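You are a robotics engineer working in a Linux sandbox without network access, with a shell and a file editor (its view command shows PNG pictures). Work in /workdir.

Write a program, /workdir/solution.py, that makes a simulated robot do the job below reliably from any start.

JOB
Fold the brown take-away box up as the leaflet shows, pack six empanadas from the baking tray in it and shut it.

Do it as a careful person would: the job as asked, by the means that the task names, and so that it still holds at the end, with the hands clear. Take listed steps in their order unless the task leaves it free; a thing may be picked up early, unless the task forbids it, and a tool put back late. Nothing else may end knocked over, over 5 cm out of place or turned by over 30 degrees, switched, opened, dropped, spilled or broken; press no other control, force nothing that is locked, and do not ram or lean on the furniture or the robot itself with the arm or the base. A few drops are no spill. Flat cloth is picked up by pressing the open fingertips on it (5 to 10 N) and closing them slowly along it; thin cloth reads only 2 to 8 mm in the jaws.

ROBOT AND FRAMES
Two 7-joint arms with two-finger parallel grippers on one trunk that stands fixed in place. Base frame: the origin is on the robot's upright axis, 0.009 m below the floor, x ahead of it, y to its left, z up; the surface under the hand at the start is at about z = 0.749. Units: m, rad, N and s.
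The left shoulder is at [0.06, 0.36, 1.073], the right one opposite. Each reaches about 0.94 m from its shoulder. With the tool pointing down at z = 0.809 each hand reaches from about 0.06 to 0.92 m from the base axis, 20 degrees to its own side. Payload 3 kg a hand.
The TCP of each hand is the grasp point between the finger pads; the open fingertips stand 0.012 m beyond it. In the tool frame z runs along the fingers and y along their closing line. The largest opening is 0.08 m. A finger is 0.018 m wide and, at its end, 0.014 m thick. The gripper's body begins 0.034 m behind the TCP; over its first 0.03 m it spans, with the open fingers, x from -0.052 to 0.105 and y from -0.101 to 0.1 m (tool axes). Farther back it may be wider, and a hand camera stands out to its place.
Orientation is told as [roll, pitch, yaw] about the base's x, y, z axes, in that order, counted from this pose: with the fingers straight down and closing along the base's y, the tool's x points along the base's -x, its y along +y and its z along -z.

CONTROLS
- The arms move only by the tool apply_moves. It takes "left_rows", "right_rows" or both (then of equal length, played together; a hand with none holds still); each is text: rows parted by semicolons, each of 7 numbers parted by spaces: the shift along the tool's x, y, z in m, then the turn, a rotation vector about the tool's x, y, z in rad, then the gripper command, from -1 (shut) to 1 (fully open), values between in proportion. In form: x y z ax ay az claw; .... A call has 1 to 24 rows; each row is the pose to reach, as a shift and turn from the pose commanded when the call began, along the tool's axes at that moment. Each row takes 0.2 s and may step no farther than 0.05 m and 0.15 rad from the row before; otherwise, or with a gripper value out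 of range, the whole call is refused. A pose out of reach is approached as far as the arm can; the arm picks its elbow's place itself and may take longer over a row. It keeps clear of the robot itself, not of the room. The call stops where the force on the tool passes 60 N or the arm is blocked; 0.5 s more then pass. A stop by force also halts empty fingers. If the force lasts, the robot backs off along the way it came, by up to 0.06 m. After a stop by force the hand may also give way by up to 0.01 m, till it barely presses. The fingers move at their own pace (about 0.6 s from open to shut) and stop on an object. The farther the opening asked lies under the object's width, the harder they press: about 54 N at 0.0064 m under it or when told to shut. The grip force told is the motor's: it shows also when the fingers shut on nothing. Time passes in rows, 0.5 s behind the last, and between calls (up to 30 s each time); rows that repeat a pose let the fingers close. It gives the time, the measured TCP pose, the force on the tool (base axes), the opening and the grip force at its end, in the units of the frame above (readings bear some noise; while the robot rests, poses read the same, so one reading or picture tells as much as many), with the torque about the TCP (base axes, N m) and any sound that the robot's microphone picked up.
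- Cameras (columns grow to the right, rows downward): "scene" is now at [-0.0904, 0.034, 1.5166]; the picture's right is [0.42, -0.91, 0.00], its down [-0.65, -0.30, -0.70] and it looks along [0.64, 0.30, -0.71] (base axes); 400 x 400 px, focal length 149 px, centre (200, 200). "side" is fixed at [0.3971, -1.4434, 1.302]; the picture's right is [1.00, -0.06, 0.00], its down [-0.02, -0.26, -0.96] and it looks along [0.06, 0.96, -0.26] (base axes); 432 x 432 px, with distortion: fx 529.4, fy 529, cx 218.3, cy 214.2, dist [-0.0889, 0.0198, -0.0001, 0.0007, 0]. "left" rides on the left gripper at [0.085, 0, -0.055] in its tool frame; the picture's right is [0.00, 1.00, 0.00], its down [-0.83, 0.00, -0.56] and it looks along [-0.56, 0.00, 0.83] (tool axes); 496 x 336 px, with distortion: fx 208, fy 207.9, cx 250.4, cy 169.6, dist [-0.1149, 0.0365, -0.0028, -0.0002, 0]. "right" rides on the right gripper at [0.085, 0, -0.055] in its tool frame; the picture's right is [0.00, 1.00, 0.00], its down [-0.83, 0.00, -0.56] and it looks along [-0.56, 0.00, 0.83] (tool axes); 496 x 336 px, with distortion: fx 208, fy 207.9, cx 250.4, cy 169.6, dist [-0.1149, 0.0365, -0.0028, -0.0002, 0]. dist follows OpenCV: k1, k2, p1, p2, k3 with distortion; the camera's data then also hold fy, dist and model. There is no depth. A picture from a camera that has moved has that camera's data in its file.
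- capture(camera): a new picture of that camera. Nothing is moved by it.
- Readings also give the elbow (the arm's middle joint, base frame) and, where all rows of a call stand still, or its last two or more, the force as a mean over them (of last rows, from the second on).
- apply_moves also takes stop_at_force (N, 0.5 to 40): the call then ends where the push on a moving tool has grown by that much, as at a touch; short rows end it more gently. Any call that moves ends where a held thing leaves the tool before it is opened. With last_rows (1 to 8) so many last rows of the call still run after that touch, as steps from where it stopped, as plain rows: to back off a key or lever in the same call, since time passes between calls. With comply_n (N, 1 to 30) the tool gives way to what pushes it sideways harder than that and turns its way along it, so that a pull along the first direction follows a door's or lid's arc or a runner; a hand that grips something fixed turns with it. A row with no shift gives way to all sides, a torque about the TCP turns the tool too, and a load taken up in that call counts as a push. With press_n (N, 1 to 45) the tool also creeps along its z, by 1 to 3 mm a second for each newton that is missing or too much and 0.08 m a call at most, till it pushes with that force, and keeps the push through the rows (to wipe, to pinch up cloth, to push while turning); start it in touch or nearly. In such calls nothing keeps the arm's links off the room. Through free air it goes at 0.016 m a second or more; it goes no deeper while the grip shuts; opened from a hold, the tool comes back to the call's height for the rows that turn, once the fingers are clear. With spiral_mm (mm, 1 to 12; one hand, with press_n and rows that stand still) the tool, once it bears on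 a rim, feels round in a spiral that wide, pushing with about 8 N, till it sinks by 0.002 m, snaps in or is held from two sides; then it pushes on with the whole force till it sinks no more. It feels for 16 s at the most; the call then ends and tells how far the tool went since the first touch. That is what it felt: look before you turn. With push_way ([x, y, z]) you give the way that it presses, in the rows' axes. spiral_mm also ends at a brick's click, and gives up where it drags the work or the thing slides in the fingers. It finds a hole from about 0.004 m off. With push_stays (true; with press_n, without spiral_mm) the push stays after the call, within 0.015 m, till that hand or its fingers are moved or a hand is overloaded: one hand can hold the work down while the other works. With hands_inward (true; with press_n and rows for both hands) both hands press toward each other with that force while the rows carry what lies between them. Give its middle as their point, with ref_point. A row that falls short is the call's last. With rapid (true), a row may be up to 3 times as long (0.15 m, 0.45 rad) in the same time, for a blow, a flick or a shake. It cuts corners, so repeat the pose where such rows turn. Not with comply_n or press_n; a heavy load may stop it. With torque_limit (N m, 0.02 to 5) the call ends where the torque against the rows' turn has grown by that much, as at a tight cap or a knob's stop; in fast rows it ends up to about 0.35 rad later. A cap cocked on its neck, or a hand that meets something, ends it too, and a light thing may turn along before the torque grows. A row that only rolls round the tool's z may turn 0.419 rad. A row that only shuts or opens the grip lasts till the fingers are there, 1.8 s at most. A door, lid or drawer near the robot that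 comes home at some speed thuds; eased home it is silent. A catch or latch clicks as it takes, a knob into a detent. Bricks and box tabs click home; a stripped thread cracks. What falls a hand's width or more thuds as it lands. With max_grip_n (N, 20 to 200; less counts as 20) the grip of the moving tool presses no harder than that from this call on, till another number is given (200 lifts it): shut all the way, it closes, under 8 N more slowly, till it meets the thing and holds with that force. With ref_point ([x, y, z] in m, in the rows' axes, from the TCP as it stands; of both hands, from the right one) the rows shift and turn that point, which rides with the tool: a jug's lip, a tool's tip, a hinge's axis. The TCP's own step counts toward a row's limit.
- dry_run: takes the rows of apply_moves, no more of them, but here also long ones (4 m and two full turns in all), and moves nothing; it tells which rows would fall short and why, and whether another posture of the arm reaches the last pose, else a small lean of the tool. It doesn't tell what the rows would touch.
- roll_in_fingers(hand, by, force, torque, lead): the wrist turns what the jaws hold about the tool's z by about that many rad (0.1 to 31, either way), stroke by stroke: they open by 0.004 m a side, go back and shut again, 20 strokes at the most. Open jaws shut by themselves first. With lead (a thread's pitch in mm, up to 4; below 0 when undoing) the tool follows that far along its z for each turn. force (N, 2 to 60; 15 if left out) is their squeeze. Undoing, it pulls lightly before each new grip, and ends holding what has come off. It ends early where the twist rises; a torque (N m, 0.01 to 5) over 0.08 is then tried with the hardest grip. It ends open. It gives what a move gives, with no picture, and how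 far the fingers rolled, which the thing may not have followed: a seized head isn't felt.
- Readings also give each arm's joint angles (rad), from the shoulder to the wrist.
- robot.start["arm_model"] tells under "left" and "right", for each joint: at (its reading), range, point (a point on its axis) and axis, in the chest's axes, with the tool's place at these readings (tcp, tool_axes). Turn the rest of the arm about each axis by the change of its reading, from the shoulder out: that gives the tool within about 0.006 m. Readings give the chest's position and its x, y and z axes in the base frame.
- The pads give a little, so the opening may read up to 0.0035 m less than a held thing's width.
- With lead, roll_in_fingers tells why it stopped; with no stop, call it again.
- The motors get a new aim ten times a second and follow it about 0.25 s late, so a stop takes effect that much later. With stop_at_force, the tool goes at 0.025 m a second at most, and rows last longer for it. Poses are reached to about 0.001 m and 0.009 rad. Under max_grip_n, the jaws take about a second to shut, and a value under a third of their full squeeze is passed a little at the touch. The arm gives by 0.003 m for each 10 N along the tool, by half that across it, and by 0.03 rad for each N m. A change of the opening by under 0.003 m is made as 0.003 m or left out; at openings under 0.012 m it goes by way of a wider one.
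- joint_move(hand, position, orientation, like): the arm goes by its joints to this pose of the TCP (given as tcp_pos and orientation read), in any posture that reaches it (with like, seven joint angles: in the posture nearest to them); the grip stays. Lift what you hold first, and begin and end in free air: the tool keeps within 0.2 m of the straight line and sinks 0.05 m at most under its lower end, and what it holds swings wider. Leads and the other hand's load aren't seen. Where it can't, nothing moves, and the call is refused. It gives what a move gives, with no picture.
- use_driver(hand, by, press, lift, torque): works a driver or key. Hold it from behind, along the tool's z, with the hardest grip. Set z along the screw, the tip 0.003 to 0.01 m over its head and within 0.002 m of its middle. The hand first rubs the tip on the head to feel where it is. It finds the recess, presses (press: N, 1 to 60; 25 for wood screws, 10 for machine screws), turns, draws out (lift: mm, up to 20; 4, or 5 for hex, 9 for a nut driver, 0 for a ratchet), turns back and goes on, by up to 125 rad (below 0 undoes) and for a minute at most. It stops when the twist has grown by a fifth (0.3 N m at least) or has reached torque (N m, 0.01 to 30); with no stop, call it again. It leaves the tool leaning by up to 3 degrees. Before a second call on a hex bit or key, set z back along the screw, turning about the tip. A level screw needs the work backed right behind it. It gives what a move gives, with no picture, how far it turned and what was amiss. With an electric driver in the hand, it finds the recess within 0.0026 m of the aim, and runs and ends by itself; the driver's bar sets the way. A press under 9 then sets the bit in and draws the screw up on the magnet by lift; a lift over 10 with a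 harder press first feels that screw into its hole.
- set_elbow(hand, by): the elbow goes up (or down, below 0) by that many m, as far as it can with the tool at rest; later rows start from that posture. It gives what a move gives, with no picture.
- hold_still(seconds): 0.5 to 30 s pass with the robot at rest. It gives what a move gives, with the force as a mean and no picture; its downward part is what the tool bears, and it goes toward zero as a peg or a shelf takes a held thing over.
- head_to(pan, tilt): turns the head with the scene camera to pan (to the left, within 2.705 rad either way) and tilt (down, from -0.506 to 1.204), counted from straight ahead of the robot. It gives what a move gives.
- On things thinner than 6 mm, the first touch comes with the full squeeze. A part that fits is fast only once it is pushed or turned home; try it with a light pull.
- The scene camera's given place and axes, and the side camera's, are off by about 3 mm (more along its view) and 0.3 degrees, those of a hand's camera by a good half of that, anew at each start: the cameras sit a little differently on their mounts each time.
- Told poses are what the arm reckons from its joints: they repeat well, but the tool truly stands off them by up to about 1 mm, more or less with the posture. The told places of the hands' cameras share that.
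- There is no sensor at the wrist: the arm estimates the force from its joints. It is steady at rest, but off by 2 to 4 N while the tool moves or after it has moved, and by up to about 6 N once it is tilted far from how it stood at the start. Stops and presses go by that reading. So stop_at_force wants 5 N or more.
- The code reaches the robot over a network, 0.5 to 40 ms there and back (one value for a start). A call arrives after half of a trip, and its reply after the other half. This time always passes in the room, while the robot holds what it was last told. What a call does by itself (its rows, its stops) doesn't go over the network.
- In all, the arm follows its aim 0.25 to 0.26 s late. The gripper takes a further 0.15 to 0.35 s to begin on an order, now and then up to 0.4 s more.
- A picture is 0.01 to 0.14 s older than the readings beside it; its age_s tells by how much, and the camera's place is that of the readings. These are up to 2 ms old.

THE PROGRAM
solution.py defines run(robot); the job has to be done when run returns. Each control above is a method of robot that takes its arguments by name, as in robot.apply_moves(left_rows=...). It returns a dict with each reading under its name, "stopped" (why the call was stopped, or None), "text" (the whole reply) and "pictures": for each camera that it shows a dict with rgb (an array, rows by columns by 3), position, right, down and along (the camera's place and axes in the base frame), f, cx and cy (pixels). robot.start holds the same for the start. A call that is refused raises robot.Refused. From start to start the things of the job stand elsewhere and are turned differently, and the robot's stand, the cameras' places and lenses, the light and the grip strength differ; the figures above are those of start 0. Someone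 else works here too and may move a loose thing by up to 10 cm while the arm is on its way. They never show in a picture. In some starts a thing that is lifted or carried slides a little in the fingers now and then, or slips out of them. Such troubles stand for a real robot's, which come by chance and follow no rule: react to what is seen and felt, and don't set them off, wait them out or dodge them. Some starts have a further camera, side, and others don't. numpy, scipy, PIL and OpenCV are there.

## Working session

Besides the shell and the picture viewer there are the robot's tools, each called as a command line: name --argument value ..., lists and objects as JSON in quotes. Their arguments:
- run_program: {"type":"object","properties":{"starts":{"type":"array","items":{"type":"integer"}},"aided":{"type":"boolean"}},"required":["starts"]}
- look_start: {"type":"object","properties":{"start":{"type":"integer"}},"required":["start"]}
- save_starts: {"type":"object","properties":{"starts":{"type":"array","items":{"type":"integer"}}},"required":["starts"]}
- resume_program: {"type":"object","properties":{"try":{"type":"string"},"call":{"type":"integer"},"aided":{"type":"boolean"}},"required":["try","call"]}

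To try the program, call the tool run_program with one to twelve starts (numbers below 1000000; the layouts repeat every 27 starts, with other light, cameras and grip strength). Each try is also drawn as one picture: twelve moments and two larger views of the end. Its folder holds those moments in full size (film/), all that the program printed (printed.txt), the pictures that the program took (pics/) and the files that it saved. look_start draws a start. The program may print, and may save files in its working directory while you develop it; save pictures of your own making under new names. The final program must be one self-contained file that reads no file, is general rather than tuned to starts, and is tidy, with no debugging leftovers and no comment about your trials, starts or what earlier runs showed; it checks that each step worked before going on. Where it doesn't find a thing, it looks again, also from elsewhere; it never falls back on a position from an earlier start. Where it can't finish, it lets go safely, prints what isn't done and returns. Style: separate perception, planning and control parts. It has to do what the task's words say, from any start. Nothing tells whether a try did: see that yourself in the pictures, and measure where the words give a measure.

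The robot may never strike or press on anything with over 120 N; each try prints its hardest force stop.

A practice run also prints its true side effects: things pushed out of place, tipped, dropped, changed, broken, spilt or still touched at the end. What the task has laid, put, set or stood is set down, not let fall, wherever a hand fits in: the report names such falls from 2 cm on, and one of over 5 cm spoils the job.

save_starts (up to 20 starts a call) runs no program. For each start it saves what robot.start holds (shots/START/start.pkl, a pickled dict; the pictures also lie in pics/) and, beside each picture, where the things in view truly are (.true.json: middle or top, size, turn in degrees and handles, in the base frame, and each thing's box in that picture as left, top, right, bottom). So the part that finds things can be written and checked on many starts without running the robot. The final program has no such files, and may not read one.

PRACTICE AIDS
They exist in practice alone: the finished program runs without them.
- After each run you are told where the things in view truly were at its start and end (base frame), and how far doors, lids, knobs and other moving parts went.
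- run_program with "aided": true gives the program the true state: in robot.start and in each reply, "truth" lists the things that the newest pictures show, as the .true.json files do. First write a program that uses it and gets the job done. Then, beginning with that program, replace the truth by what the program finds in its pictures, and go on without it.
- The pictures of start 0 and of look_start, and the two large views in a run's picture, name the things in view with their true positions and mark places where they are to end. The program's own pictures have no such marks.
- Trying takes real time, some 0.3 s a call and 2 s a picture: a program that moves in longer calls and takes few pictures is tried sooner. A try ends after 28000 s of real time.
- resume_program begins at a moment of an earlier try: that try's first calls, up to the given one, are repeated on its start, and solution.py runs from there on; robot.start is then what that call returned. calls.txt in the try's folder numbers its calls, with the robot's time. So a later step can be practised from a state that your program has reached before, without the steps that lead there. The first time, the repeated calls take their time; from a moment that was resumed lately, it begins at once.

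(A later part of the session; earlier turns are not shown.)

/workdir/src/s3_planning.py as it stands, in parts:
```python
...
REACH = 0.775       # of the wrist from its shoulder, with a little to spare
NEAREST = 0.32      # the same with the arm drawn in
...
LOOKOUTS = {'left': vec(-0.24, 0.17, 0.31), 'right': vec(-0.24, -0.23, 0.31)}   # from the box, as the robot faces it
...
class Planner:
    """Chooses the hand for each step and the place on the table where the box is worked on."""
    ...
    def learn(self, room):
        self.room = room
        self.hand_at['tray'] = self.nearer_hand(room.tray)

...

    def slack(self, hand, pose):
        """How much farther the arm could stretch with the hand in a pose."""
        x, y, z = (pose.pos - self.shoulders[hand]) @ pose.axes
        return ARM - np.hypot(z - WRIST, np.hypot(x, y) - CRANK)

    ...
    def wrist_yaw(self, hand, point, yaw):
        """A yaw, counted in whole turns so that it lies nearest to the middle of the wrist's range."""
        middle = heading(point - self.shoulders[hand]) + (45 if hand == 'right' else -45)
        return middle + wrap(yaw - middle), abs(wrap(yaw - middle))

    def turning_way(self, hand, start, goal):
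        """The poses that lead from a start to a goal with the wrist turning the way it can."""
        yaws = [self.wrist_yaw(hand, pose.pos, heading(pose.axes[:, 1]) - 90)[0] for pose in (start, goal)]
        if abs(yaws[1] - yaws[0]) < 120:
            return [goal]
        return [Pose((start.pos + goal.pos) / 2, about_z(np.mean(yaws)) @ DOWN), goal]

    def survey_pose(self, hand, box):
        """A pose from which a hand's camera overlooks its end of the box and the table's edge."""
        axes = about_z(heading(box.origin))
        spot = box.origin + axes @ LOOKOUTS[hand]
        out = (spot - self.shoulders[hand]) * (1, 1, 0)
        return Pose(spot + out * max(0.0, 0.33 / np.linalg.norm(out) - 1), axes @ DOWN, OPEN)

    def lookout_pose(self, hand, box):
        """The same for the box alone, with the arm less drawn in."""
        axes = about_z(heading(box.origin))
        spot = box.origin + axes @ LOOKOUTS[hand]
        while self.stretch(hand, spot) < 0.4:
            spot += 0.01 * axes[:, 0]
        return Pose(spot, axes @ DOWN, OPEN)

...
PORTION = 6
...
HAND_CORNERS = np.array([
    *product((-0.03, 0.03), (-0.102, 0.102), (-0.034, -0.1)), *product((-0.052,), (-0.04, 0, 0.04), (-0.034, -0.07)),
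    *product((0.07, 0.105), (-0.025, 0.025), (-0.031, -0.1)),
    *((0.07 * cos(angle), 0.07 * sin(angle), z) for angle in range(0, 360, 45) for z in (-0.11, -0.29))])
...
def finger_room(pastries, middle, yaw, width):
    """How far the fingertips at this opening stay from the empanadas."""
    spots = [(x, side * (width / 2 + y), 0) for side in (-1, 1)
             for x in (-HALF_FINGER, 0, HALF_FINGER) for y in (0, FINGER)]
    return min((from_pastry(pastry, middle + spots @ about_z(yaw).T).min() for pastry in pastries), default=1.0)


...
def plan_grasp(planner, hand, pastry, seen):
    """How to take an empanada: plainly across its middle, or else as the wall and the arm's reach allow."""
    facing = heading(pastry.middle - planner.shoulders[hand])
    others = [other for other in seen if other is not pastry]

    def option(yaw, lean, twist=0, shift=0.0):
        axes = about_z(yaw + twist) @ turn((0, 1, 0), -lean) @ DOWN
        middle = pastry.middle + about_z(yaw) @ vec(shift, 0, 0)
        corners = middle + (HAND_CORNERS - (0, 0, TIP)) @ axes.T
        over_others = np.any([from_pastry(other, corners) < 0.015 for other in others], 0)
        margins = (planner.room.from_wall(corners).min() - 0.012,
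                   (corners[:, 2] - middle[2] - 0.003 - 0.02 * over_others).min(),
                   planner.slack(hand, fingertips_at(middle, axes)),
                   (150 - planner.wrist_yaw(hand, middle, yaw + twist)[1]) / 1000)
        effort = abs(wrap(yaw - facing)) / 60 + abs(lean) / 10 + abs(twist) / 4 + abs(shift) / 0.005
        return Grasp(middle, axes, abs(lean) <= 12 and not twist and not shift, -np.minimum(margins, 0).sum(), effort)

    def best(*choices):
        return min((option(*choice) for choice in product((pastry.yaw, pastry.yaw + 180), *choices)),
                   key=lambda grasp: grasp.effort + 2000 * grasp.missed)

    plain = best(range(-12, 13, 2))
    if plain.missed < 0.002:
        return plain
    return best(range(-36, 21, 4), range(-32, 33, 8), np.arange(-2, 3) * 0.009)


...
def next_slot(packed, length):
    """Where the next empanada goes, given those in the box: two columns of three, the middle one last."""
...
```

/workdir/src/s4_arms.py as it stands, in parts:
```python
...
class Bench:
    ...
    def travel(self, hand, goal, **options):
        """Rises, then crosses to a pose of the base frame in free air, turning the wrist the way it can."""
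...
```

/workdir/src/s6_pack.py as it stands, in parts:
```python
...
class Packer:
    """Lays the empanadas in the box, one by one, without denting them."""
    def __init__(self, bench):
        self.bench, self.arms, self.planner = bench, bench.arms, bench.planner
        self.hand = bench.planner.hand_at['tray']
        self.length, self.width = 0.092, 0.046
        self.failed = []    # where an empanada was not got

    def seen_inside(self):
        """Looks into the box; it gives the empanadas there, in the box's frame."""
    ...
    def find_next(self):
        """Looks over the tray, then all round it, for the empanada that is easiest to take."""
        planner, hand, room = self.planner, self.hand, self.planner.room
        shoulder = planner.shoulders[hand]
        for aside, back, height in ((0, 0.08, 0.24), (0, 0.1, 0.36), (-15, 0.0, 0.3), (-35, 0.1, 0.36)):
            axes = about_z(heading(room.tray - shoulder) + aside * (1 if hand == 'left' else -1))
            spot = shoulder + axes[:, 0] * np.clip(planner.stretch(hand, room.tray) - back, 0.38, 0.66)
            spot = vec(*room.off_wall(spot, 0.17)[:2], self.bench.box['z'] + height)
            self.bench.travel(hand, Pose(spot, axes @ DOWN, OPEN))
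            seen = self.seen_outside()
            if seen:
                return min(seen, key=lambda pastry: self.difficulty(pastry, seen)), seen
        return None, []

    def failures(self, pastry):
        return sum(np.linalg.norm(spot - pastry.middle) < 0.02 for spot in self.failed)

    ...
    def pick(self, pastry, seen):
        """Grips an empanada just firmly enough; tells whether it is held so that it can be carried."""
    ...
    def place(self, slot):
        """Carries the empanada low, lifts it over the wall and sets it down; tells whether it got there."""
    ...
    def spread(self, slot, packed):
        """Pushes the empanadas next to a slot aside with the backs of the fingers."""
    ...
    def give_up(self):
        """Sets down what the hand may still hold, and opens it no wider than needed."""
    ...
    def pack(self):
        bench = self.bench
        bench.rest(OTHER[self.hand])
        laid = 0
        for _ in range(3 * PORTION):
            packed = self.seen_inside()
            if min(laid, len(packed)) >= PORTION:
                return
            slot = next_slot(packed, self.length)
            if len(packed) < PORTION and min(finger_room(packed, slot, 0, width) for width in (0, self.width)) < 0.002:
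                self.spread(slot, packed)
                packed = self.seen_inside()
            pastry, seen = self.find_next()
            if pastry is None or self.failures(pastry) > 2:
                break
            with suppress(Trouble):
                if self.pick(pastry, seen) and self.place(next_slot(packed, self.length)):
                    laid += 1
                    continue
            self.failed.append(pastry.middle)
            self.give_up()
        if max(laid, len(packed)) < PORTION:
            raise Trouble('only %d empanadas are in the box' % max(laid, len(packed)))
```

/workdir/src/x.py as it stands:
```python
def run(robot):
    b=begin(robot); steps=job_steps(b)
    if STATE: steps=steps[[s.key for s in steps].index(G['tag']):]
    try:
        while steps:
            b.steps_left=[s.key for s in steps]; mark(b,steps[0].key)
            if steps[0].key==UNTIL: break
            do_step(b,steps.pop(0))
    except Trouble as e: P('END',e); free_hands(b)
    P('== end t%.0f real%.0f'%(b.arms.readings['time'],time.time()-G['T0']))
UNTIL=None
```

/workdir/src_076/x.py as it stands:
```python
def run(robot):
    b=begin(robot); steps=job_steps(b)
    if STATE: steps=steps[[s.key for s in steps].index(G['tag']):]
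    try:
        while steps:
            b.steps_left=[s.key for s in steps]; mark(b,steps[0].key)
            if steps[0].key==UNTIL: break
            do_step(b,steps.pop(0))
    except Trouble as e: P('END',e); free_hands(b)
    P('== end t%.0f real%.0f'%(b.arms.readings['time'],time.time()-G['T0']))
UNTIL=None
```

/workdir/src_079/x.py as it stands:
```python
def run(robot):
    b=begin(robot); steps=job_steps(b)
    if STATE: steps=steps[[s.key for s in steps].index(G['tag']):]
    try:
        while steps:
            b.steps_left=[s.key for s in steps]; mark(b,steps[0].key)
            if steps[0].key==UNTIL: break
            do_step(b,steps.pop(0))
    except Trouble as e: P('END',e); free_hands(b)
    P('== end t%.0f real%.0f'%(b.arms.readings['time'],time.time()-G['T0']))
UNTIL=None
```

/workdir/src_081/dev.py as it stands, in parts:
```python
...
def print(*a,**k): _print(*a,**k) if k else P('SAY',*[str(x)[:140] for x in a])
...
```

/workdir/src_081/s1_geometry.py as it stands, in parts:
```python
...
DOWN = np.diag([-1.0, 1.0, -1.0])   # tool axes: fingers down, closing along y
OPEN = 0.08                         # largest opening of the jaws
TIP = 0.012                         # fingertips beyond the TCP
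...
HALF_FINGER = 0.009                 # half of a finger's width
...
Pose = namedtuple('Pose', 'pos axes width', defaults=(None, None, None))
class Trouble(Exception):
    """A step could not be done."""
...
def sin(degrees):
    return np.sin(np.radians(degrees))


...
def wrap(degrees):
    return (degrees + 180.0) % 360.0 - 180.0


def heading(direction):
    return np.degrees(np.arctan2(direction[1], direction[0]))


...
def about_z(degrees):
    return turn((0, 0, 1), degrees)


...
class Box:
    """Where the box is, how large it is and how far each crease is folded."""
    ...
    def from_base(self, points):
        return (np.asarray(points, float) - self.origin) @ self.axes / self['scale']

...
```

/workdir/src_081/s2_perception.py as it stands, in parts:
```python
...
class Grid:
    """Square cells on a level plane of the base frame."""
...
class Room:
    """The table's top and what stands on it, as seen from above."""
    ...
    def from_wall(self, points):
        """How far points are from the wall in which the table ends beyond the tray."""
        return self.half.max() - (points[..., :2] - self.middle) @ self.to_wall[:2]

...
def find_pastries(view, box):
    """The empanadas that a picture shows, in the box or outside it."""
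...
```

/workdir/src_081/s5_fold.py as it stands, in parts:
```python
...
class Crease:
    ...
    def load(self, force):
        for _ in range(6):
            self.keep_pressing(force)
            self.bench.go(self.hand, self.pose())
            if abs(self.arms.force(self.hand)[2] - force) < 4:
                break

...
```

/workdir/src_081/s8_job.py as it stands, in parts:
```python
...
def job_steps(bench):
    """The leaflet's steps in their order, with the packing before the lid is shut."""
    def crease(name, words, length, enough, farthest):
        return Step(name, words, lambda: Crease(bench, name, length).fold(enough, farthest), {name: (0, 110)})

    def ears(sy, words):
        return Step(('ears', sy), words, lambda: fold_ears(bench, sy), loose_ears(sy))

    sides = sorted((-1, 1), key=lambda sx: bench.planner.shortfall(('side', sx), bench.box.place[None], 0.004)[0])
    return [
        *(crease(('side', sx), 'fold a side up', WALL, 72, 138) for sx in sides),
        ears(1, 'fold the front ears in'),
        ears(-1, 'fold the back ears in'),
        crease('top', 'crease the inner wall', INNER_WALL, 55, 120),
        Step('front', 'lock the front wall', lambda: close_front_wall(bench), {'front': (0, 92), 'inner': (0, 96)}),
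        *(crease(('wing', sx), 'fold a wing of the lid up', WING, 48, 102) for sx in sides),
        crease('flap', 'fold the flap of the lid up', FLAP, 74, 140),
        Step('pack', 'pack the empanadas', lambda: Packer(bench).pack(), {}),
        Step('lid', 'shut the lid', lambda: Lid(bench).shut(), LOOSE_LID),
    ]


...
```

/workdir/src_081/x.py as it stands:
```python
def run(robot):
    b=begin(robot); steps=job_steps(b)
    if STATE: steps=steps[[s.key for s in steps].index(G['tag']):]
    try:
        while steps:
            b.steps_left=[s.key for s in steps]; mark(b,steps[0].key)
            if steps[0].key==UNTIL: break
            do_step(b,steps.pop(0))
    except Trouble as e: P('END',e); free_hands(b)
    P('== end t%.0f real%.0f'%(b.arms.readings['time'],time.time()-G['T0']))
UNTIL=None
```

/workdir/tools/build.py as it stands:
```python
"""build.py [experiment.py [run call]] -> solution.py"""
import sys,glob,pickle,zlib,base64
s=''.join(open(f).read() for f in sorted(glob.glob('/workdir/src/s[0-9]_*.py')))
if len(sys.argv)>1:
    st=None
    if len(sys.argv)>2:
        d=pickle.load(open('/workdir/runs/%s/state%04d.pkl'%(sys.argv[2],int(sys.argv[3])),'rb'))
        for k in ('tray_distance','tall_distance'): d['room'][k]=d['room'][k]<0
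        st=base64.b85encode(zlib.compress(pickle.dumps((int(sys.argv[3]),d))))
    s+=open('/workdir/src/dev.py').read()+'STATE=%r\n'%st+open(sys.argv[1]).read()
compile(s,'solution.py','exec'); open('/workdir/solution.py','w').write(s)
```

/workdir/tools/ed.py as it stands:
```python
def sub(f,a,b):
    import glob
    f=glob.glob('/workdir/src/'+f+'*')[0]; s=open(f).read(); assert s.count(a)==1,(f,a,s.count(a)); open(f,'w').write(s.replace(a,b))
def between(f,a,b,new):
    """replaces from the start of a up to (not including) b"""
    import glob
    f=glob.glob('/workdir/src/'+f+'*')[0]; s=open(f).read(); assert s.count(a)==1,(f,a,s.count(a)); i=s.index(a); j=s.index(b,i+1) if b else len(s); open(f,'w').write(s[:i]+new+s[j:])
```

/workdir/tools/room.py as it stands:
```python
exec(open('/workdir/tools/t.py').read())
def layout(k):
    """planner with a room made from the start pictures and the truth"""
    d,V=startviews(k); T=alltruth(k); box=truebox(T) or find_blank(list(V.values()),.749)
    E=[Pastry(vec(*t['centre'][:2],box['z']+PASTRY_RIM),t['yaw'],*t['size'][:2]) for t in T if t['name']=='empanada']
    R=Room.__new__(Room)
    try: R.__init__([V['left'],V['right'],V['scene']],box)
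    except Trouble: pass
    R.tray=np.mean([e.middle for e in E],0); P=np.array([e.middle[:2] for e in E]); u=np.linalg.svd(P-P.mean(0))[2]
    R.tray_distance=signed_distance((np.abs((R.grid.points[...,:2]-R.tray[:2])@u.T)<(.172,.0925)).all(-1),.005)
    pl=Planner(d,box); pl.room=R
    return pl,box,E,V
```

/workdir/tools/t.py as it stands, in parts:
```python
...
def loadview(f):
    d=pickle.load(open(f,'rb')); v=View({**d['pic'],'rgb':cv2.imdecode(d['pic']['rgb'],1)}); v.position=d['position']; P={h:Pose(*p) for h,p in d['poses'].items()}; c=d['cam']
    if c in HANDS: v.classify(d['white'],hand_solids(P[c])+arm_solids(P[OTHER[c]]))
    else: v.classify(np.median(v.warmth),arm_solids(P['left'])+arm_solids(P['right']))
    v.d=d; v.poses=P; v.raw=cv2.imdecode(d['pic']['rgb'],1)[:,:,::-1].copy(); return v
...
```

```bash
cd /workdir && cat > /tmp/e.py <<'E'
exec(open('/workdir/tools/ed.py').read())
sub('s3',"""        return [Pose((start.pos + goal.pos) / 2, about_z(np.mean(yaws)) @ DOWN), goal]
""","""        return [Pose(self.within(hand, (start.pos + goal.pos) / 2), about_z(np.mean(yaws)) @ DOWN), goal]
""")
sub('s3','''    def slack(self''','''    def within(self, hand, point):
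        """The nearest point at the same height inside that ring."""
        stretch = self.stretch(hand, point)
        out = (point - self.shoulders[hand]) * (1, 1, 0)
        return point + out * (np.clip(stretch, NEAREST + 0.01, REACH - 0.01) / stretch - 1)

    def slack(self''')
between('s3',"""        spot = box.origin + axes @ LOOKOUTS[hand]
        out = (spot""","    def lookout_pose","""        return Pose(self.within(hand, box.origin + axes @ LOOKOUTS[hand]), axes @ DOWN, OPEN)

""")
sub('s3',"""        corners = middle + (HAND_CORNERS - (0, 0, TIP)) @ axes.T
""","""        corners = middle + (HAND_CORNERS - (0, 0, TIP)) @ axes.T + (0, 0, HALF_FINGER * sin(max(-lean, 0)))
""")
sub('s3',"abs(shift) / 0.005","abs(shift) / 0.0018")
sub('s3',"best(range(-36, 21, 4)","best(range(-40, 21, 4)")
sub('s6',"""        self.failed = []    # where an empanada was not got
""","""        self.laid = 0
        self.failed = []    # where an empanada was not got
""")
sub('s6',"""            self.bench.travel(hand, Pose(spot, axes @ DOWN, OPEN))
""","""            with suppress(FellShort):
                self.bench.travel(hand, Pose(spot, axes @ DOWN, OPEN))
""")
between('s6',"        laid = 0\n        for _ in range(3 * PORTION)",None,"""        self.failed.clear()
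        for _ in range(3 * PORTION):
            packed = self.seen_inside()
            if min(self.laid, len(packed)) >= PORTION:
                return
            slot = next_slot(packed, self.length)
            if len(packed) < PORTION and min(finger_room(packed, slot, 0, width) for width in (0, self.width)) < 0.002:
                self.spread(slot, packed)
                packed = self.seen_inside()
            pastry, seen = self.find_next()
            if pastry is None or self.failures(pastry) > 2:
                break
            with suppress(Trouble):
                if self.pick(pastry, seen) and self.place(next_slot(packed, self.length)):
                    self.laid += 1
                    continue
            self.failed.append(pastry.middle)
            self.give_up()
        if max(self.laid, len(packed)) < PORTION:
            raise Trouble('only %d empanadas are in the box' % max(self.laid, len(packed)))
""")
sub('s8',"lambda: Packer(bench).pack()","Packer(bench).pack")
E
python /tmp/e.py && cat > /tmp/a.py <<'E'
exec(open('/workdir/tools/plan.py').read())
s=pickle.load(open('/workdir/runs/081_start12/state0955.pkl','rb')); pl=Planner.__new__(Planner); pl.hand_at=s['hand_at']; pl.shoulders=s['shoulders']
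R=Room.__new__(Room); R.__dict__.update(s['room']); R.grid=Grid(R.grid[0],0.9,0.005); pl.learn(R); box=Box(s['box'])
def show(pl,p,seen):
    h=pl.hand_at['tray']; g=plan_grasp(pl,h,p,seen)
    return g,'r%.3f wall%.3f sh%.0f lean%.0f tw%.0f wy%.0f m%.1f'%(pl.stretch(h,p.middle),pl.room.from_wall(p.middle),1e3*np.linalg.norm(g.middle-p.middle),np.degrees(np.arcsin(g.axes[2,0])),wrap(2*(heading(g.axes[:,1])-90-p.yaw))/2,pl.wrist_yaw(h,p.middle,heading(g.axes[:,1])-90)[1],g.missed*1e3)
for f in ('view1129','view1131'):
    v=loadview(f'/workdir/runs/081_start12/{f}.pkl'); seen=[p for p in find_pastries(v,box) if np.abs(box.from_base(p.middle)).max()>0.12]
    for p in seen: print(f,show(pl,p,seen)[1])
for k in range(27):
    try: pl,box,E,V=layout(k); pl.learn(pl.room)
    except Exception as e: print(k,'x',e); continue
    h=pl.hand_at['tray']; E.sort(key=lambda p:pl.stretch(h,p.middle)); o=[]
    try:
        while E:
            g,t=show(pl,E[0],E); E.pop(0)
            if not g.plain: o.append(t)
    except Exception as e: o.append(str(e)[:30])
    if o: print(k,' | '.join(o))
E
python /tmp/a.py 2>&1 | cut -c1-220; grep -H "pick False" runs/07[5-9]*/log.txt runs/08[01]*/log.txt | cut -c6-90
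```

```text
view1129 r0.888 wall0.111 sh9 lean40 tw0 wy150 m-0.0
view1129 r0.863 wall0.088 sh0 lean32 tw-8 wy143 m-0.0
view1131 r0.865 wall0.086 sh0 lean32 tw-8 wy144 m-0.0
view1131 r0.892 wall0.107 sh18 lean36 tw0 wy147 m-0.0
5 r0.624 wall0.079 sh0 lean-16 tw8 wy84 m-0.0
7 r0.836 wall0.192 sh0 lean-20 tw-0 wy73 m-0.0
12 r0.856 wall0.095 sh0 lean28 tw-8 wy144 m-0.0 | r0.880 wall0.117 sh0 lean40 tw-8 wy145 m-0.0
13 r0.584 wall0.080 sh0 lean0 tw-24 wy137 m-0.0
18 r0.641 wall0.074 sh0 lean-16 tw0 wy78 m-0.0
26 r0.573 wall0.103 sh0 lean-20 tw16 wy54 m0.2
075_start0/log.txt:#1356 pick False r0.60 W48.8 w40.7 g1.0 z8.5
075_start5/log.txt:#972 pick False r0.62 W46.1 w44.1 g2.6 z6.7
076_start12/log.txt:#1093 pick False r0.67 W44.2 w43.6 g2.1 z10.0
076_start12/log.txt:#1197 pick False r0.82 W43.4 w42.4 g0.0 z12.5
076_start12/log.txt:#1212 pick False r0.82 W43.0 w43.2 g3.0 z9.3
076_start12/log.txt:#1291 pick False r0.89 W44.4 w38.0 g0.5 z10.5
076_start12/log.txt:#1374 pick False r0.91 W43.8 w34.5 g0.0 z9.2
076_start12/log.txt:#1399 pick False r0.93 W43.6 w80.0 g0.1 z73.3
076_start12/log.txt:#1450 pick False r0.93 W43.4 w80.0 g0.0 z72.6
076_start12/log.txt:#1497 pick False r0.93 W43.4 w80.0 g0.0 z72.7
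076_start12/log.txt:#1522 pick False r0.93 W43.4 w80.0 g0.1 z74.8
076_start12/log.txt:#1549 pick False r0.93 W43.8 w80.0 g0.0 z74.1
076_start12/log.txt:#1575 pick False r0.94 W43.8 w80.0 g0.2 z74.0
076_start12/log.txt:#1601 pick False r0.93 W43.5 w80.0 g0.0 z72.0
076_start12/log.txt:#1626 pick False r0.93 W43.7 w80.0 g0.0 z72.8
076_start12/log.txt:#1651 pick False r0.94 W43.3 w80.0 g0.1 z71.1
076_start12/log.txt:#1676 pick False r0.93 W43.5 w80.0 g0.0 z73.0
076_start12/log.txt:#1740 pick False r0.93 W43.6 w80.0 g0.0 z73.8
076_start12/log.txt:#1765 pick False r0.94 W43.3 w80.0 g0.0 z72.9
076_start12/log.txt:#1816 pick False r0.93 W42.8 w80.0 g0.1 z73.2
076_start13/log.txt:#865 pick False r0.69 W41.4 w31.0 g0.1 z6.2
076_start13/log.txt:#926 pick False r0.58 W40.9 w37.0 g3.1 z10.5
076_start19/log.txt:#1149 pick False r0.81 W46.8 w45.9 g1.8 z8.8
076_start26/log.txt:#1188 pick False r0.58 W44.4 w45.3 g1.4 z9.4
076_start7/log.txt:#831 pick False r0.80 W48.0 w47.5 g2.1 z8.9
076_start7/log.txt:#882 pick False r0.84 W48.7 w47.5 g2.0 z8.7
079_start12/log.txt:#1341 pick False r0.87 W43.3 w43.0 g2.7 z10.7
079_start12/log.txt:#1435 pick False r0.89 W43.5 w32.8 g0.1 z9.0
079_start12/log.txt:#1446 pick False r0.91 W43.4 w79.7 g0.0 z72.0
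079_start12/log.txt:#1457 pick False r0.90 W43.5 w79.7 g0.0 z73.7
079_start12/log.txt:#1491 pick False r0.90 W43.3 w79.7 g0.2 z70.0
079_start12/log.txt:#1502 pick False r0.90 W43.1 w79.7 g0.1 z73.2
079_start12/log.txt:#1513 pick False r0.90 W43.4 w79.7 g0.1 z71.2
079_start12/log.txt:#1592 pick False r0.90 W43.5 w33.3 g0.0 z8.7
079_start12/log.txt:#1603 pick False r0.91 W43.4 w80.0 g0.1 z73.4
079_start12/log.txt:#1614 pick False r0.91 W43.4 w80.0 g0.0 z73.4
079_start26/log.txt:#1204 pick False r0.57 W44.0 w45.0 g2.1 z9.3
081_start11/log.txt:#1026 pick False r0.56 W49.7 w47.6 g3.5 z9.2
081_start12/log.txt:#1073 pick False r0.76 W45.1 w32.8 g0.0 z6.3
081_start8/log.txt:#965 pick False r0.53 W45.6 w52.9 g0.0 z21.9
081_start9/log.txt:#851 pick False r0.59 W46.1 w45.6 g2.2 z9.4
081_start9/log.txt:#867 pick False r0.60 W46.2 w45.9 g1.5 z10.0
```

```bash
cd /workdir && cat > /tmp/e.py <<'E'
exec(open('/workdir/tools/ed.py').read())
sub('s3',"best(range(-40, 21, 4), range(-32, 33, 8), np.arange(-2, 3) * 0.009)","best(range(-44, 21, 4), range(-32, 33, 8), np.arange(-2, 3) * 0.005)")
sub('s3',"(150 - planner","(156 - planner")
E
python /tmp/e.py; python /tmp/a.py 2>&1 | cut -c1-220; python tools/build.py src/x.py
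```

```text
view1129 r0.888 wall0.111 sh5 lean44 tw0 wy150 m0.4
view1129 r0.863 wall0.088 sh0 lean32 tw-0 wy151 m-0.0
view1131 r0.865 wall0.086 sh0 lean32 tw0 wy152 m-0.0
view1131 r0.892 wall0.107 sh10 lean44 tw8 wy155 m1.3
5 r0.624 wall0.079 sh0 lean-16 tw8 wy84 m-0.0
7 r0.836 wall0.192 sh0 lean-20 tw-0 wy73 m-0.0
12 r0.856 wall0.095 sh0 lean28 tw0 wy152 m-0.0 | r0.880 wall0.117 sh0 lean44 tw0 wy153 m-0.0
13 r0.584 wall0.080 sh0 lean0 tw-24 wy137 m-0.0
18 r0.641 wall0.074 sh0 lean-16 tw0 wy78 m-0.0
26 r0.573 wall0.103 sh0 lean-20 tw16 wy54 m0.2
```

run_program --starts '[39,20,22,23,24,25]' --aided true

```text
start 39: the program ran to its end; ended at 1934 s after 1238 calls; force stops 0; side effects: none; picture: runs/083_start39/film.png
truly, at the start (base frame, m): brown take-away box middle [0.526, -0.425, 0.75], turned 136.0 degrees; empanada middle [0.8, -0.093, 0.764], turned -136.0 degrees; brown take-away box inside top [0.525, -0.426, 0.751], turned 136.0 degrees; empanada middle [0.819, 0.036, 0.764], turned -135.0 degrees; empanada middle [0.744, -0.032, 0.764], turned -143.0 degrees; empanada middle [0.67, -0.1, 0.764], turned -134.0 degrees; empanada middle [0.874, -0.025, 0.764], turned -140.0 degrees; empanada middle [0.725, -0.16, 0.764], turned -141.0 degrees; brown take-away box front wall middle [0.617, -0.33, 0.75], turned to -0.0 degrees (shut 90.0, open 0.0); brown take-away box wall top middle [0.638, -0.309, 0.75], turned to -0.0 degrees (shut 90.0, open 0.0); brown take-away box inner wall middle [0.657, -0.288, 0.75], turned to -0.0 degrees (shut 90.0, open 0.0); brown take-away box left side middle [0.621, -0.517, 0.75], turned to 0.0 degrees (shut 90.0, open 0.0); brown take-away box left front ear middle [0.713, -0.422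, 0.75], turned to -0.0 degrees (shut 90.0, open 0.0); brown take-away box right side middle [0.43, -0.333, 0.75], turned to 0.0 degrees (shut 90.0, open 0.0); brown take-away box right front ear middle [0.522, -0.238, 0.75], turned to -0.0 degrees (shut 90.0, open 0.0); box leaflet middle [0.768, -0.604, 0.881], turned -123.0 degrees
truly, at the end (base frame, m): brown take-away box middle [0.454, -0.314, 0.75], turned 172.0 degrees; empanada middle [0.491, -0.389, 0.762], turned 171.0 degrees; brown take-away box inside top [0.453, -0.315, 0.751], turned 172.0 degrees; empanada middle [0.509, -0.265, 0.762], turned 170.0 degrees; empanada middle [0.501, -0.329, 0.762], turned 172.0 degrees; empanada middle [0.399, -0.378, 0.762], turned -179.0 degrees; empanada middle [0.417, -0.251, 0.762], turned 172.0 degrees; empanada middle [0.409, -0.313, 0.762], turned 172.0 degrees; brown take-away box back wall middle [0.438, -0.418, 0.776], turned to 90.4 degrees (shut 90.0, open 0.0); brown take-away box right front ear middle [0.392, -0.201, 0.776], turned to 89.6 degrees (shut 90.0, open 0.0); brown take-away box wall top middle [0.469, -0.212, 0.803], turned to 81.9 degrees (shut 90.0, open 0.0); brown take-away box right back ear middle [0.362, -0.404, 0.776], turned to 89.9 degrees (shut 90.0, open 0.0); brown take-away box left back ear middle [0.516, -0.427, 0.776], turned to 89.9 degrees (shut 90.0, open 0.0); brown take-away box front wall middle [0.469, -0.209, 0.776], turned to 89.5 degrees (shut 90.0, open 0.0); brown take-away box inner wall middle [0.468, -0.215, 0.777], turned to 97.3 degrees (shut 90.0, open 0.0); brown take-away box lid flap middle [0.468, -0.218, 0.776], turned to 89.8 degrees (shut 90.0, open 0.0)
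truly, parts that move: brown take-away box front wall turns from 90 (shut) to 0 (open) degrees: -0 at the start, -0.1 to 92.4 on the way, 89.5 at the end; brown take-away box wall top turns from 90 (shut) to 0 (open) degrees: -0 at the start, -2.3 to 83.5 on the way, 81.9 at the end; brown take-away box inner wall turns from 90 (shut) to 0 (open) degrees: -0 at the start, -0 to 134.7 on the way, 97.3 at the end; brown take-away box left side turns from 90 (shut) to 0 (open) degrees: 0 at the start, 0 to 136.1 on the way, 89.3 at the end; brown take-away box left front ear turns from 90 (shut) to 0 (open) degrees: -0 at the start, -1.3 to 152.9 on the way, 89.6 at the end; brown take-away box right side turns from 90 (shut) to 0 (open) degrees: 0 at the start, 0 to 136.2 on the way, 89.3 at the end; brown take-away box right front ear turns from 90 (shut) to 0 (open) degrees: -0 at the start, -1.3 to 151.5 on the way, 89.6 at the end; brown take-away box lid turns from 90 (shut) to 0 (open) degrees: 0 at the start, -2.3 to 90.6 on the way, 90.6 at the end

start 20: the program ran to its end; ended at 1391 s after 963 calls; force stops 0; side effects: none; picture: runs/083_start20/film.png
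truly, at the start (base frame, m): brown take-away box middle [0.599, 0.009, 0.75], turned 144.0 degrees; empanada middle [0.627, 0.414, 0.764], turned 179.0 degrees; brown take-away box inside top [0.598, 0.007, 0.751], turned 144.0 degrees; empanada middle [0.735, 0.421, 0.764], turned -173.0 degrees; empanada middle [0.632, 0.338, 0.764], turned -174.0 degrees; empanada middle [0.519, 0.407, 0.764], turned -172.0 degrees; empanada middle [0.74, 0.345, 0.764], turned -178.0 degrees; empanada middle [0.524, 0.331, 0.764], turned -179.0 degrees; brown take-away box back wall middle [0.521, -0.098, 0.75], turned to -0.0 degrees (shut 90.0, open 0.0); brown take-away box right side middle [0.492, 0.087, 0.75], turned to 0.0 degrees (shut 90.0, open 0.0); brown take-away box right back ear middle [0.415, -0.019, 0.75], turned to 0.0 degrees (shut 90.0, open 0.0); brown take-away box left side middle [0.706, -0.07, 0.75], turned to 0.0 degrees (shut 90.0, open 0.0); baking tray middle [0.629, 0.376, 0.753], turned -86.0 degrees; brown take-away box left back ear middle [0.629, -0.176, 0.75], turned to 0.0 degrees (shut 90.0, open 0.0); brown take-away box front wall middle [0.677, 0.115, 0.75], turned to -0.0 degrees (shut 90.0, open 0.0); brown take-away box lid middle [0.446, -0.201, 0.75], turned to 0.0 degrees (shut 90.0, open 0.0)
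truly, at the end (base frame, m): brown take-away box middle [0.604, 0.005, 0.75], turned 163.0 degrees; empanada middle [0.634, -0.076, 0.763], turned 167.0 degrees; brown take-away box inside top [0.604, 0.004, 0.751], turned 163.0 degrees; empanada middle [0.666, 0.049, 0.763], turned 166.0 degrees; empanada middle [0.65, -0.016, 0.763], turned 163.0 degrees; empanada middle [0.542, -0.049, 0.763], turned 169.0 degrees; empanada middle [0.581, 0.074, 0.763], turned 169.0 degrees; empanada middle [0.559, 0.012, 0.763], turned 164.0 degrees; brown take-away box right front ear middle [0.561, 0.126, 0.776], turned to 89.6 degrees (shut 90.0, open 0.0); brown take-away box right lid wing middle [0.506, 0.035, 0.779], turned to 88.0 degrees (shut 90.0, open 0.0); brown take-away box right side middle [0.502, 0.036, 0.776], turned to 89.5 degrees (shut 90.0, open 0.0); brown take-away box right back ear middle [0.5, -0.07, 0.776], turned to 89.8 degrees (shut 90.0, open 0.0); brown take-away box back wall middle [0.573, -0.096, 0.776], turned to 90.2 degrees (shut 90.0, open 0.0); brown take-away box wall top middle [0.634, 0.104, 0.803], turned to 81.2 degrees (shut 90.0, open 0.0); brown take-away box inner wall middle [0.633, 0.101, 0.777], turned to 97.9 degrees (shut 90.0, open 0.0); brown take-away box lid middle [0.603, 0.001, 0.8], turned to 91.0 degrees (shut 90.0, open 0.0)
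truly, parts that move: brown take-away box back wall turns from 90 (shut) to 0 (open) degrees: -0 at the start, -0.9 to 90.5 on the way, 90.2 at the end; brown take-away box right side turns from 90 (shut) to 0 (open) degrees: 0 at the start, 0 to 143.2 on the way, 89.5 at the end; brown take-away box right back ear turns from 90 (shut) to 0 (open) degrees: 0 at the start, -14.9 to 153.6 on the way, 89.8 at the end; brown take-away box left side turns from 90 (shut) to 0 (open) degrees: 0 at the start, 0 to 139.2 on the way, 89.3 at the end; brown take-away box left back ear turns from 90 (shut) to 0 (open) degrees: 0 at the start, -6.8 to 154.3 on the way, 90.5 at the end; brown take-away box front wall turns from 90 (shut) to 0 (open) degrees: -0 at the start, -0.1 to 90.8 on the way, 89.5 at the end; brown take-away box lid turns from 90 (shut) to 0 (open) degrees: 0 at the start, -1.9 to 91 on the way, 91 at the end; brown take-away box lid flap turns from 90 (shut) to 0 (open) degrees: 0 at the start, 0 to 142.9 on the way, 89.3 at the end

start 22: the program ran to its end; ended at 1501 s after 999 calls; force stops 0; side effects: none; picture: runs/083_start22/film.png
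truly, at the start (base frame, m): brown take-away box middle [0.602, 0.179, 0.741], turned -169.0 degrees; empanada middle [0.532, 0.504, 0.755], turned 110.0 degrees; brown take-away box inside top [0.603, 0.178, 0.742], turned -169.0 degrees; empanada middle [0.387, 0.703, 0.755], turned 104.0 degrees; empanada middle [0.464, 0.726, 0.755], turned 111.0 degrees; empanada middle [0.455, 0.48, 0.755], turned 105.0 degrees; empanada middle [0.498, 0.615, 0.755], turned 102.0 degrees; empanada middle [0.421, 0.592, 0.755], turned 109.0 degrees; brown take-away box back wall middle [0.628, 0.05, 0.741], turned to -0.0 degrees (shut 90.0, open 0.0); baking tray middle [0.459, 0.603, 0.744], turned -163.0 degrees; brown take-away box lid middle [0.654, -0.075, 0.741], turned to 0.0 degrees (shut 90.0, open 0.0); brown take-away box right back ear middle [0.499, 0.024, 0.741], turned to 0.0 degrees (shut 90.0, open 0.0); brown take-away box left back ear middle [0.758, 0.077, 0.741], turned to 0.0 degrees (shut 90.0, open 0.0); brown take-away box right lid wing middle [0.533, -0.103, 0.741], turned to 0.0 degrees (shut 90.0, open 0.0); brown take-away box left lid wing middle [0.775, -0.054, 0.741], turned to 0.0 degrees (shut 90.0, open 0.0); brown take-away box right side middle [0.472, 0.153, 0.741], turned to 0.0 degrees (shut 90.0, open 0.0)
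truly, at the end (base frame, m): brown take-away box middle [0.561, 0.025, 0.741], turned -165.0 degrees; empanada middle [0.628, -0.029, 0.753], turned 15.0 degrees; brown take-away box inside top [0.561, 0.024, 0.742], turned -165.0 degrees; empanada middle [0.591, 0.1, 0.753], turned 21.0 degrees; empanada middle [0.612, 0.036, 0.753], turned 17.0 degrees; empanada middle [0.534, -0.057, 0.753], turned -160.0 degrees; empanada middle [0.499, 0.073, 0.753], turned 19.0 degrees; empanada middle [0.519, 0.007, 0.753], turned 15.0 degrees; brown take-away box wall top middle [0.534, 0.125, 0.794], turned to 82.1 degrees (shut 90.0, open 0.0); brown take-away box right front ear middle [0.46, 0.105, 0.767], turned to 89.6 degrees (shut 90.0, open 0.0); brown take-away box front wall middle [0.534, 0.128, 0.768], turned to 89.5 degrees (shut 90.0, open 0.0); brown take-away box inner wall middle [0.535, 0.122, 0.769], turned to 97.0 degrees (shut 90.0, open 0.0); brown take-away box lid flap middle [0.536, 0.119, 0.766], turned to 89.3 degrees (shut 90.0, open 0.0); brown take-away box right back ear middle [0.513, -0.094, 0.767], turned to 89.9 degrees (shut 90.0, open 0.0); brown take-away box lid middle [0.562, 0.022, 0.791], turned to 91.1 degrees (shut 90.0, open 0.0); brown take-away box left front ear middle [0.609, 0.145, 0.768], turned to 89.6 degrees (shut 90.0, open 0.0)
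truly, parts that move: brown take-away box back wall turns from 90 (shut) to 0 (open) degrees: -0 at the start, -1.2 to 90.5 on the way, 90.4 at the end; brown take-away box lid turns from 90 (shut) to 0 (open) degrees: 0 at the start, -1.9 to 91.1 on the way, 91.1 at the end; brown take-away box right back ear turns from 90 (shut) to 0 (open) degrees: 0 at the start, -2.1 to 153.3 on the way, 89.9 at the end; brown take-away box left back ear turns from 90 (shut) to 0 (open) degrees: 0 at the start, -3.9 to 153.6 on the way, 90.1 at the end; brown take-away box right lid wing turns from 90 (shut) to 0 (open) degrees: 0 at the start, 0 to 107.2 on the way, 88.1 at the end; brown take-away box left lid wing turns from 90 (shut) to 0 (open) degrees: 0 at the start, 0 to 100.2 on the way, 88 at the end; brown take-away box right side turns from 90 (shut) to 0 (open) degrees: 0 at the start, 0 to 136.7 on the way, 89.9 at the end; brown take-away box right front ear turns from 90 (shut) to 0 (open) degrees: -0 at the start, -2.1 to 150.8 on the way, 89.6 at the end

start 23: the program ran to its end; ended at 1426 s after 967 calls; force stops 1, the hardest at 60 N; side effects: none; picture: runs/083_start23/film.png
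truly, at the start (base frame, m): brown take-away box middle [0.492, 0.034, 0.746], turned -164.0 degrees; empanada middle [0.697, 0.526, 0.759], turned 176.0 degrees; brown take-away box inside top [0.492, 0.033, 0.747], turned -164.0 degrees; empanada middle [0.578, 0.456, 0.759], turned 175.0 degrees; empanada middle [0.469, 0.469, 0.759], turned 170.0 degrees; empanada middle [0.479, 0.552, 0.759], turned 177.0 degrees; empanada middle [0.588, 0.539, 0.759], turned 168.0 degrees; empanada middle [0.687, 0.443, 0.759], turned 171.0 degrees; baking tray middle [0.583, 0.497, 0.749], turned -97.0 degrees; brown take-away box front wall middle [0.456, 0.162, 0.746], turned to -0.0 degrees (shut 90.0, open 0.0); brown take-away box wall top middle [0.448, 0.19, 0.746], turned to -0.0 degrees (shut 90.0, open 0.0); brown take-away box inner wall middle [0.44, 0.217, 0.746], turned to -0.0 degrees (shut 90.0, open 0.0); brown take-away box left side middle [0.62, 0.07, 0.746], turned to 0.0 degrees (shut 90.0, open 0.0); brown take-away box right side middle [0.364, -0.002, 0.746], turned to 0.0 degrees (shut 90.0, open 0.0); brown take-away box left front ear middle [0.584, 0.197, 0.746], turned to -0.0 degrees (shut 90.0, open 0.0); brown take-away box right front ear middle [0.329, 0.126, 0.746], turned to -0.0 degrees (shut 90.0, open 0.0)
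truly, at the end (base frame, m): brown take-away box middle [0.476, 0.025, 0.746], turned -168.0 degrees; empanada middle [0.538, -0.032, 0.758], turned -165.0 degrees; brown take-away box inside top [0.476, 0.023, 0.747], turned -168.0 degrees; empanada middle [0.511, 0.093, 0.758], turned -166.0 degrees; empanada middle [0.524, 0.03, 0.758], turned -167.0 degrees; empanada middle [0.444, -0.051, 0.758], turned -165.0 degrees; empanada middle [0.417, 0.074, 0.758], turned -167.0 degrees; empanada middle [0.428, 0.01, 0.758], turned -168.0 degrees; brown take-away box wall top middle [0.454, 0.125, 0.799], turned to 87.1 degrees (shut 90.0, open 0.0); brown take-away box front wall middle [0.454, 0.128, 0.772], turned to 89.5 degrees (shut 90.0, open 0.0); brown take-away box inner wall middle [0.455, 0.122, 0.773], turned to 92.1 degrees (shut 90.0, open 0.0); brown take-away box lid flap middle [0.455, 0.119, 0.77], turned to 89.0 degrees (shut 90.0, open 0.0); brown take-away box right front ear middle [0.379, 0.109, 0.772], turned to 89.6 degrees (shut 90.0, open 0.0); brown take-away box right back ear middle [0.421, -0.092, 0.772], turned to 90.1 degrees (shut 90.0, open 0.0); brown take-away box left front ear middle [0.53, 0.141, 0.772], turned to 89.6 degrees (shut 90.0, open 0.0); brown take-away box lid middle [0.477, 0.021, 0.795], turned to 91.4 degrees (shut 90.0, open 0.0)
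truly, parts that move: brown take-away box front wall turns from 90 (shut) to 0 (open) degrees: -0 at the start, -0.1 to 91.4 on the way, 89.5 at the end; brown take-away box wall top turns from 90 (shut) to 0 (open) degrees: -0 at the start, -2.7 to 89.1 on the way, 87.1 at the end; brown take-away box inner wall turns from 90 (shut) to 0 (open) degrees: -0 at the start, -0 to 126.4 on the way, 92.1 at the end; brown take-away box left side turns from 90 (shut) to 0 (open) degrees: 0 at the start, 0 to 139.5 on the way, 89.4 at the end; brown take-away box right side turns from 90 (shut) to 0 (open) degrees: 0 at the start, 0 to 136.5 on the way, 89.4 at the end; brown take-away box left front ear turns from 90 (shut) to 0 (open) degrees: -0 at the start, -7.3 to 153.4 on the way, 89.6 at the end; brown take-away box right front ear turns from 90 (shut) to 0 (open) degrees: -0 at the start, -1.9 to 151.6 on the way, 89.6 at the end; brown take-away box right back ear turns from 90 (shut) to 0 (open) degrees: 0 at the start, -1.8 to 155 on the way, 90.1 at the end

start 24: the program ran to its end; ended at 1605 s after 1093 calls; force stops 0; side effects: none; picture: runs/083_start24/film.png
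truly, at the start (base frame, m): brown take-away box middle [0.603, 0.078, 0.745], turned -167.0 degrees; empanada middle [0.783, 0.476, 0.76], turned 9.0 degrees; brown take-away box inside top [0.603, 0.076, 0.746], turned -167.0 degrees; empanada middle [0.678, 0.453, 0.76], turned 14.0 degrees; empanada middle [0.8, 0.401, 0.76], turned 16.0 degrees; empanada middle [0.694, 0.378, 0.76], turned 7.0 degrees; empanada middle [0.572, 0.43, 0.76], turned 10.0 degrees; empanada middle [0.589, 0.355, 0.76], turned 15.0 degrees; brown take-away box back wall middle [0.632, -0.051, 0.745], turned to -0.0 degrees (shut 90.0, open 0.0); brown take-away box right back ear middle [0.503, -0.08, 0.745], turned to 0.0 degrees (shut 90.0, open 0.0); brown take-away box right side middle [0.473, 0.048, 0.745], turned to 0.0 degrees (shut 90.0, open 0.0); brown take-away box left back ear middle [0.761, -0.021, 0.745], turned to 0.0 degrees (shut 90.0, open 0.0); brown take-away box lid middle [0.661, -0.175, 0.745], turned to 0.0 degrees (shut 90.0, open 0.0); brown take-away box left side middle [0.732, 0.107, 0.745], turned to 0.0 degrees (shut 90.0, open 0.0); brown take-away box right lid wing middle [0.541, -0.206, 0.745], turned to 0.0 degrees (shut 90.0, open 0.0); brown take-away box front wall middle [0.573, 0.206, 0.745], turned to -0.0 degrees (shut 90.0, open 0.0)
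truly, at the end (base frame, m): brown take-away box middle [0.621, -0.03, 0.745], turned -178.0 degrees; empanada middle [0.667, -0.099, 0.758], turned 9.0 degrees; brown take-away box inside top [0.621, -0.032, 0.746], turned -178.0 degrees; empanada middle [0.663, 0.025, 0.758], turned 2.0 degrees; empanada middle [0.667, -0.035, 0.758], turned 4.0 degrees; empanada middle [0.579, -0.101, 0.758], turned 3.0 degrees; empanada middle [0.574, 0.023, 0.758], turned 6.0 degrees; empanada middle [0.573, -0.039, 0.758], turned 4.0 degrees; brown take-away box right back ear middle [0.547, -0.136, 0.771], turned to 90.0 degrees (shut 90.0, open 0.0); brown take-away box right front ear middle [0.54, 0.069, 0.771], turned to 89.6 degrees (shut 90.0, open 0.0); brown take-away box wall top middle [0.617, 0.072, 0.798], turned to 81.7 degrees (shut 90.0, open 0.0); brown take-away box back wall middle [0.625, -0.136, 0.771], turned to 90.5 degrees (shut 90.0, open 0.0); brown take-away box right lid wing middle [0.518, -0.035, 0.774], turned to 88.0 degrees (shut 90.0, open 0.0); brown take-away box right side middle [0.515, -0.034, 0.771], turned to 89.7 degrees (shut 90.0, open 0.0); brown take-away box front wall middle [0.617, 0.075, 0.771], turned to 89.5 degrees (shut 90.0, open 0.0); brown take-away box inner wall middle [0.617, 0.069, 0.772], turned to 97.4 degrees (shut 90.0, open 0.0)
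truly, parts that move: brown take-away box back wall turns from 90 (shut) to 0 (open) degrees: -0 at the start, -1.8 to 90.5 on the way, 90.5 at the end; brown take-away box right back ear turns from 90 (shut) to 0 (open) degrees: 0 at the start, -3.9 to 155 on the way, 90 at the end; brown take-away box right side turns from 90 (shut) to 0 (open) degrees: 0 at the start, 0 to 137.8 on the way, 89.7 at the end; brown take-away box left back ear turns from 90 (shut) to 0 (open) degrees: 0 at the start, -5.1 to 155.2 on the way, 90 at the end; brown take-away box lid turns from 90 (shut) to 0 (open) degrees: 0 at the start, -0.1 to 90.8 on the way, 90.8 at the end; brown take-away box left side turns from 90 (shut) to 0 (open) degrees: 0 at the start, 0 to 138.4 on the way, 89.3 at the end; brown take-away box right lid wing turns from 90 (shut) to 0 (open) degrees: 0 at the start, 0 to 105 on the way, 88 at the end; brown take-away box front wall turns from 90 (shut) to 0 (open) degrees: -0 at the start, -0.1 to 92.6 on the way, 89.5 at the end

start 25: the program ran to its end; ended at 1980 s after 1277 calls; force stops 2, the hardest at 60 N; side effects: none; picture: runs/083_start25/film.png
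truly, at the start (base frame, m): brown take-away box middle [0.614, 0.123, 0.739], turned 176.0 degrees; empanada middle [0.458, 0.462, 0.754], turned -167.0 degrees; brown take-away box inside top [0.614, 0.121, 0.74], turned 176.0 degrees; empanada middle [0.53, 0.571, 0.754], turned -169.0 degrees; empanada middle [0.554, 0.49, 0.754], turned -162.0 degrees; empanada middle [0.65, 0.517, 0.754], turned -166.0 degrees; empanada middle [0.626, 0.599, 0.754], turned -161.0 degrees; empanada middle [0.435, 0.543, 0.754], turned -160.0 degrees; baking tray middle [0.542, 0.53, 0.743], turned -74.0 degrees; brown take-away box back wall middle [0.605, -0.009, 0.739], turned to -0.0 degrees (shut 90.0, open 0.0); brown take-away box right back ear middle [0.473, 0.001, 0.739], turned to 0.0 degrees (shut 90.0, open 0.0); brown take-away box right side middle [0.482, 0.133, 0.739], turned to 0.0 degrees (shut 90.0, open 0.0); brown take-away box lid middle [0.595, -0.136, 0.739], turned to 0.0 degrees (shut 90.0, open 0.0); brown take-away box right lid wing middle [0.472, -0.131, 0.739], turned to 0.0 degrees (shut 90.0, open 0.0); brown take-away box right front ear middle [0.492, 0.264, 0.739], turned to -0.0 degrees (shut 90.0, open 0.0); brown take-away box left back ear middle [0.737, -0.018, 0.739], turned to 0.0 degrees (shut 90.0, open 0.0)
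truly, at the end (base frame, m): brown take-away box middle [0.524, 0.068, 0.739], turned -178.0 degrees; empanada middle [0.58, -0.006, 0.753], turned -168.0 degrees; brown take-away box inside top [0.524, 0.066, 0.74], turned -178.0 degrees; empanada middle [0.572, 0.136, 0.753], turned -177.0 degrees; empanada middle [0.569, 0.062, 0.753], turned -179.0 degrees; empanada middle [0.478, -0.008, 0.753], turned -175.0 degrees; empanada middle [0.475, 0.13, 0.753], turned -170.0 degrees; empanada middle [0.475, 0.059, 0.753], turned -177.0 degrees; brown take-away box wall top middle [0.52, 0.171, 0.792], turned to 81.3 degrees (shut 90.0, open 0.0); brown take-away box right front ear middle [0.443, 0.168, 0.765], turned to 89.6 degrees (shut 90.0, open 0.0); brown take-away box front wall middle [0.52, 0.174, 0.765], turned to 89.5 degrees (shut 90.0, open 0.0); brown take-away box inner wall middle [0.52, 0.167, 0.767], turned to 97.9 degrees (shut 90.0, open 0.0); brown take-away box lid flap middle [0.52, 0.165, 0.764], turned to 89.1 degrees (shut 90.0, open 0.0); brown take-away box right back ear middle [0.45, -0.038, 0.765], turned to 89.9 degrees (shut 90.0, open 0.0); brown take-away box lid middle [0.524, 0.064, 0.789], turned to 91.2 degrees (shut 90.0, open 0.0); brown take-away box right lid wing middle [0.421, 0.063, 0.768], turned to 88.1 degrees (shut 90.0, open 0.0)
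truly, parts that move: brown take-away box back wall turns from 90 (shut) to 0 (open) degrees: -0 at the start, -1.2 to 90.5 on the way, 90.3 at the end; brown take-away box right back ear turns from 90 (shut) to 0 (open) degrees: 0 at the start, -3.1 to 155.4 on the way, 89.9 at the end; brown take-away box right side turns from 90 (shut) to 0 (open) degrees: 0 at the start, 0 to 137.3 on the way, 89.9 at the end; brown take-away box lid turns from 90 (shut) to 0 (open) degrees: 0 at the start, -1.9 to 91.2 on the way, 91.2 at the end; brown take-away box right lid wing turns from 90 (shut) to 0 (open) degrees: 0 at the start, 0 to 108.6 on the way, 88.1 at the end; brown take-away box right front ear turns from 90 (shut) to 0 (open) degrees: -0 at the start, -3.1 to 153.7 on the way, 89.6 at the end; brown take-away box left back ear turns from 90 (shut) to 0 (open) degrees: 0 at the start, -2 to 155 on the way, 89.8 at the end; brown take-away box inner wall turns from 90 (shut) to 0 (open) degrees: -0 at the start, -0 to 129.1 on the way, 97.9 at the end
```

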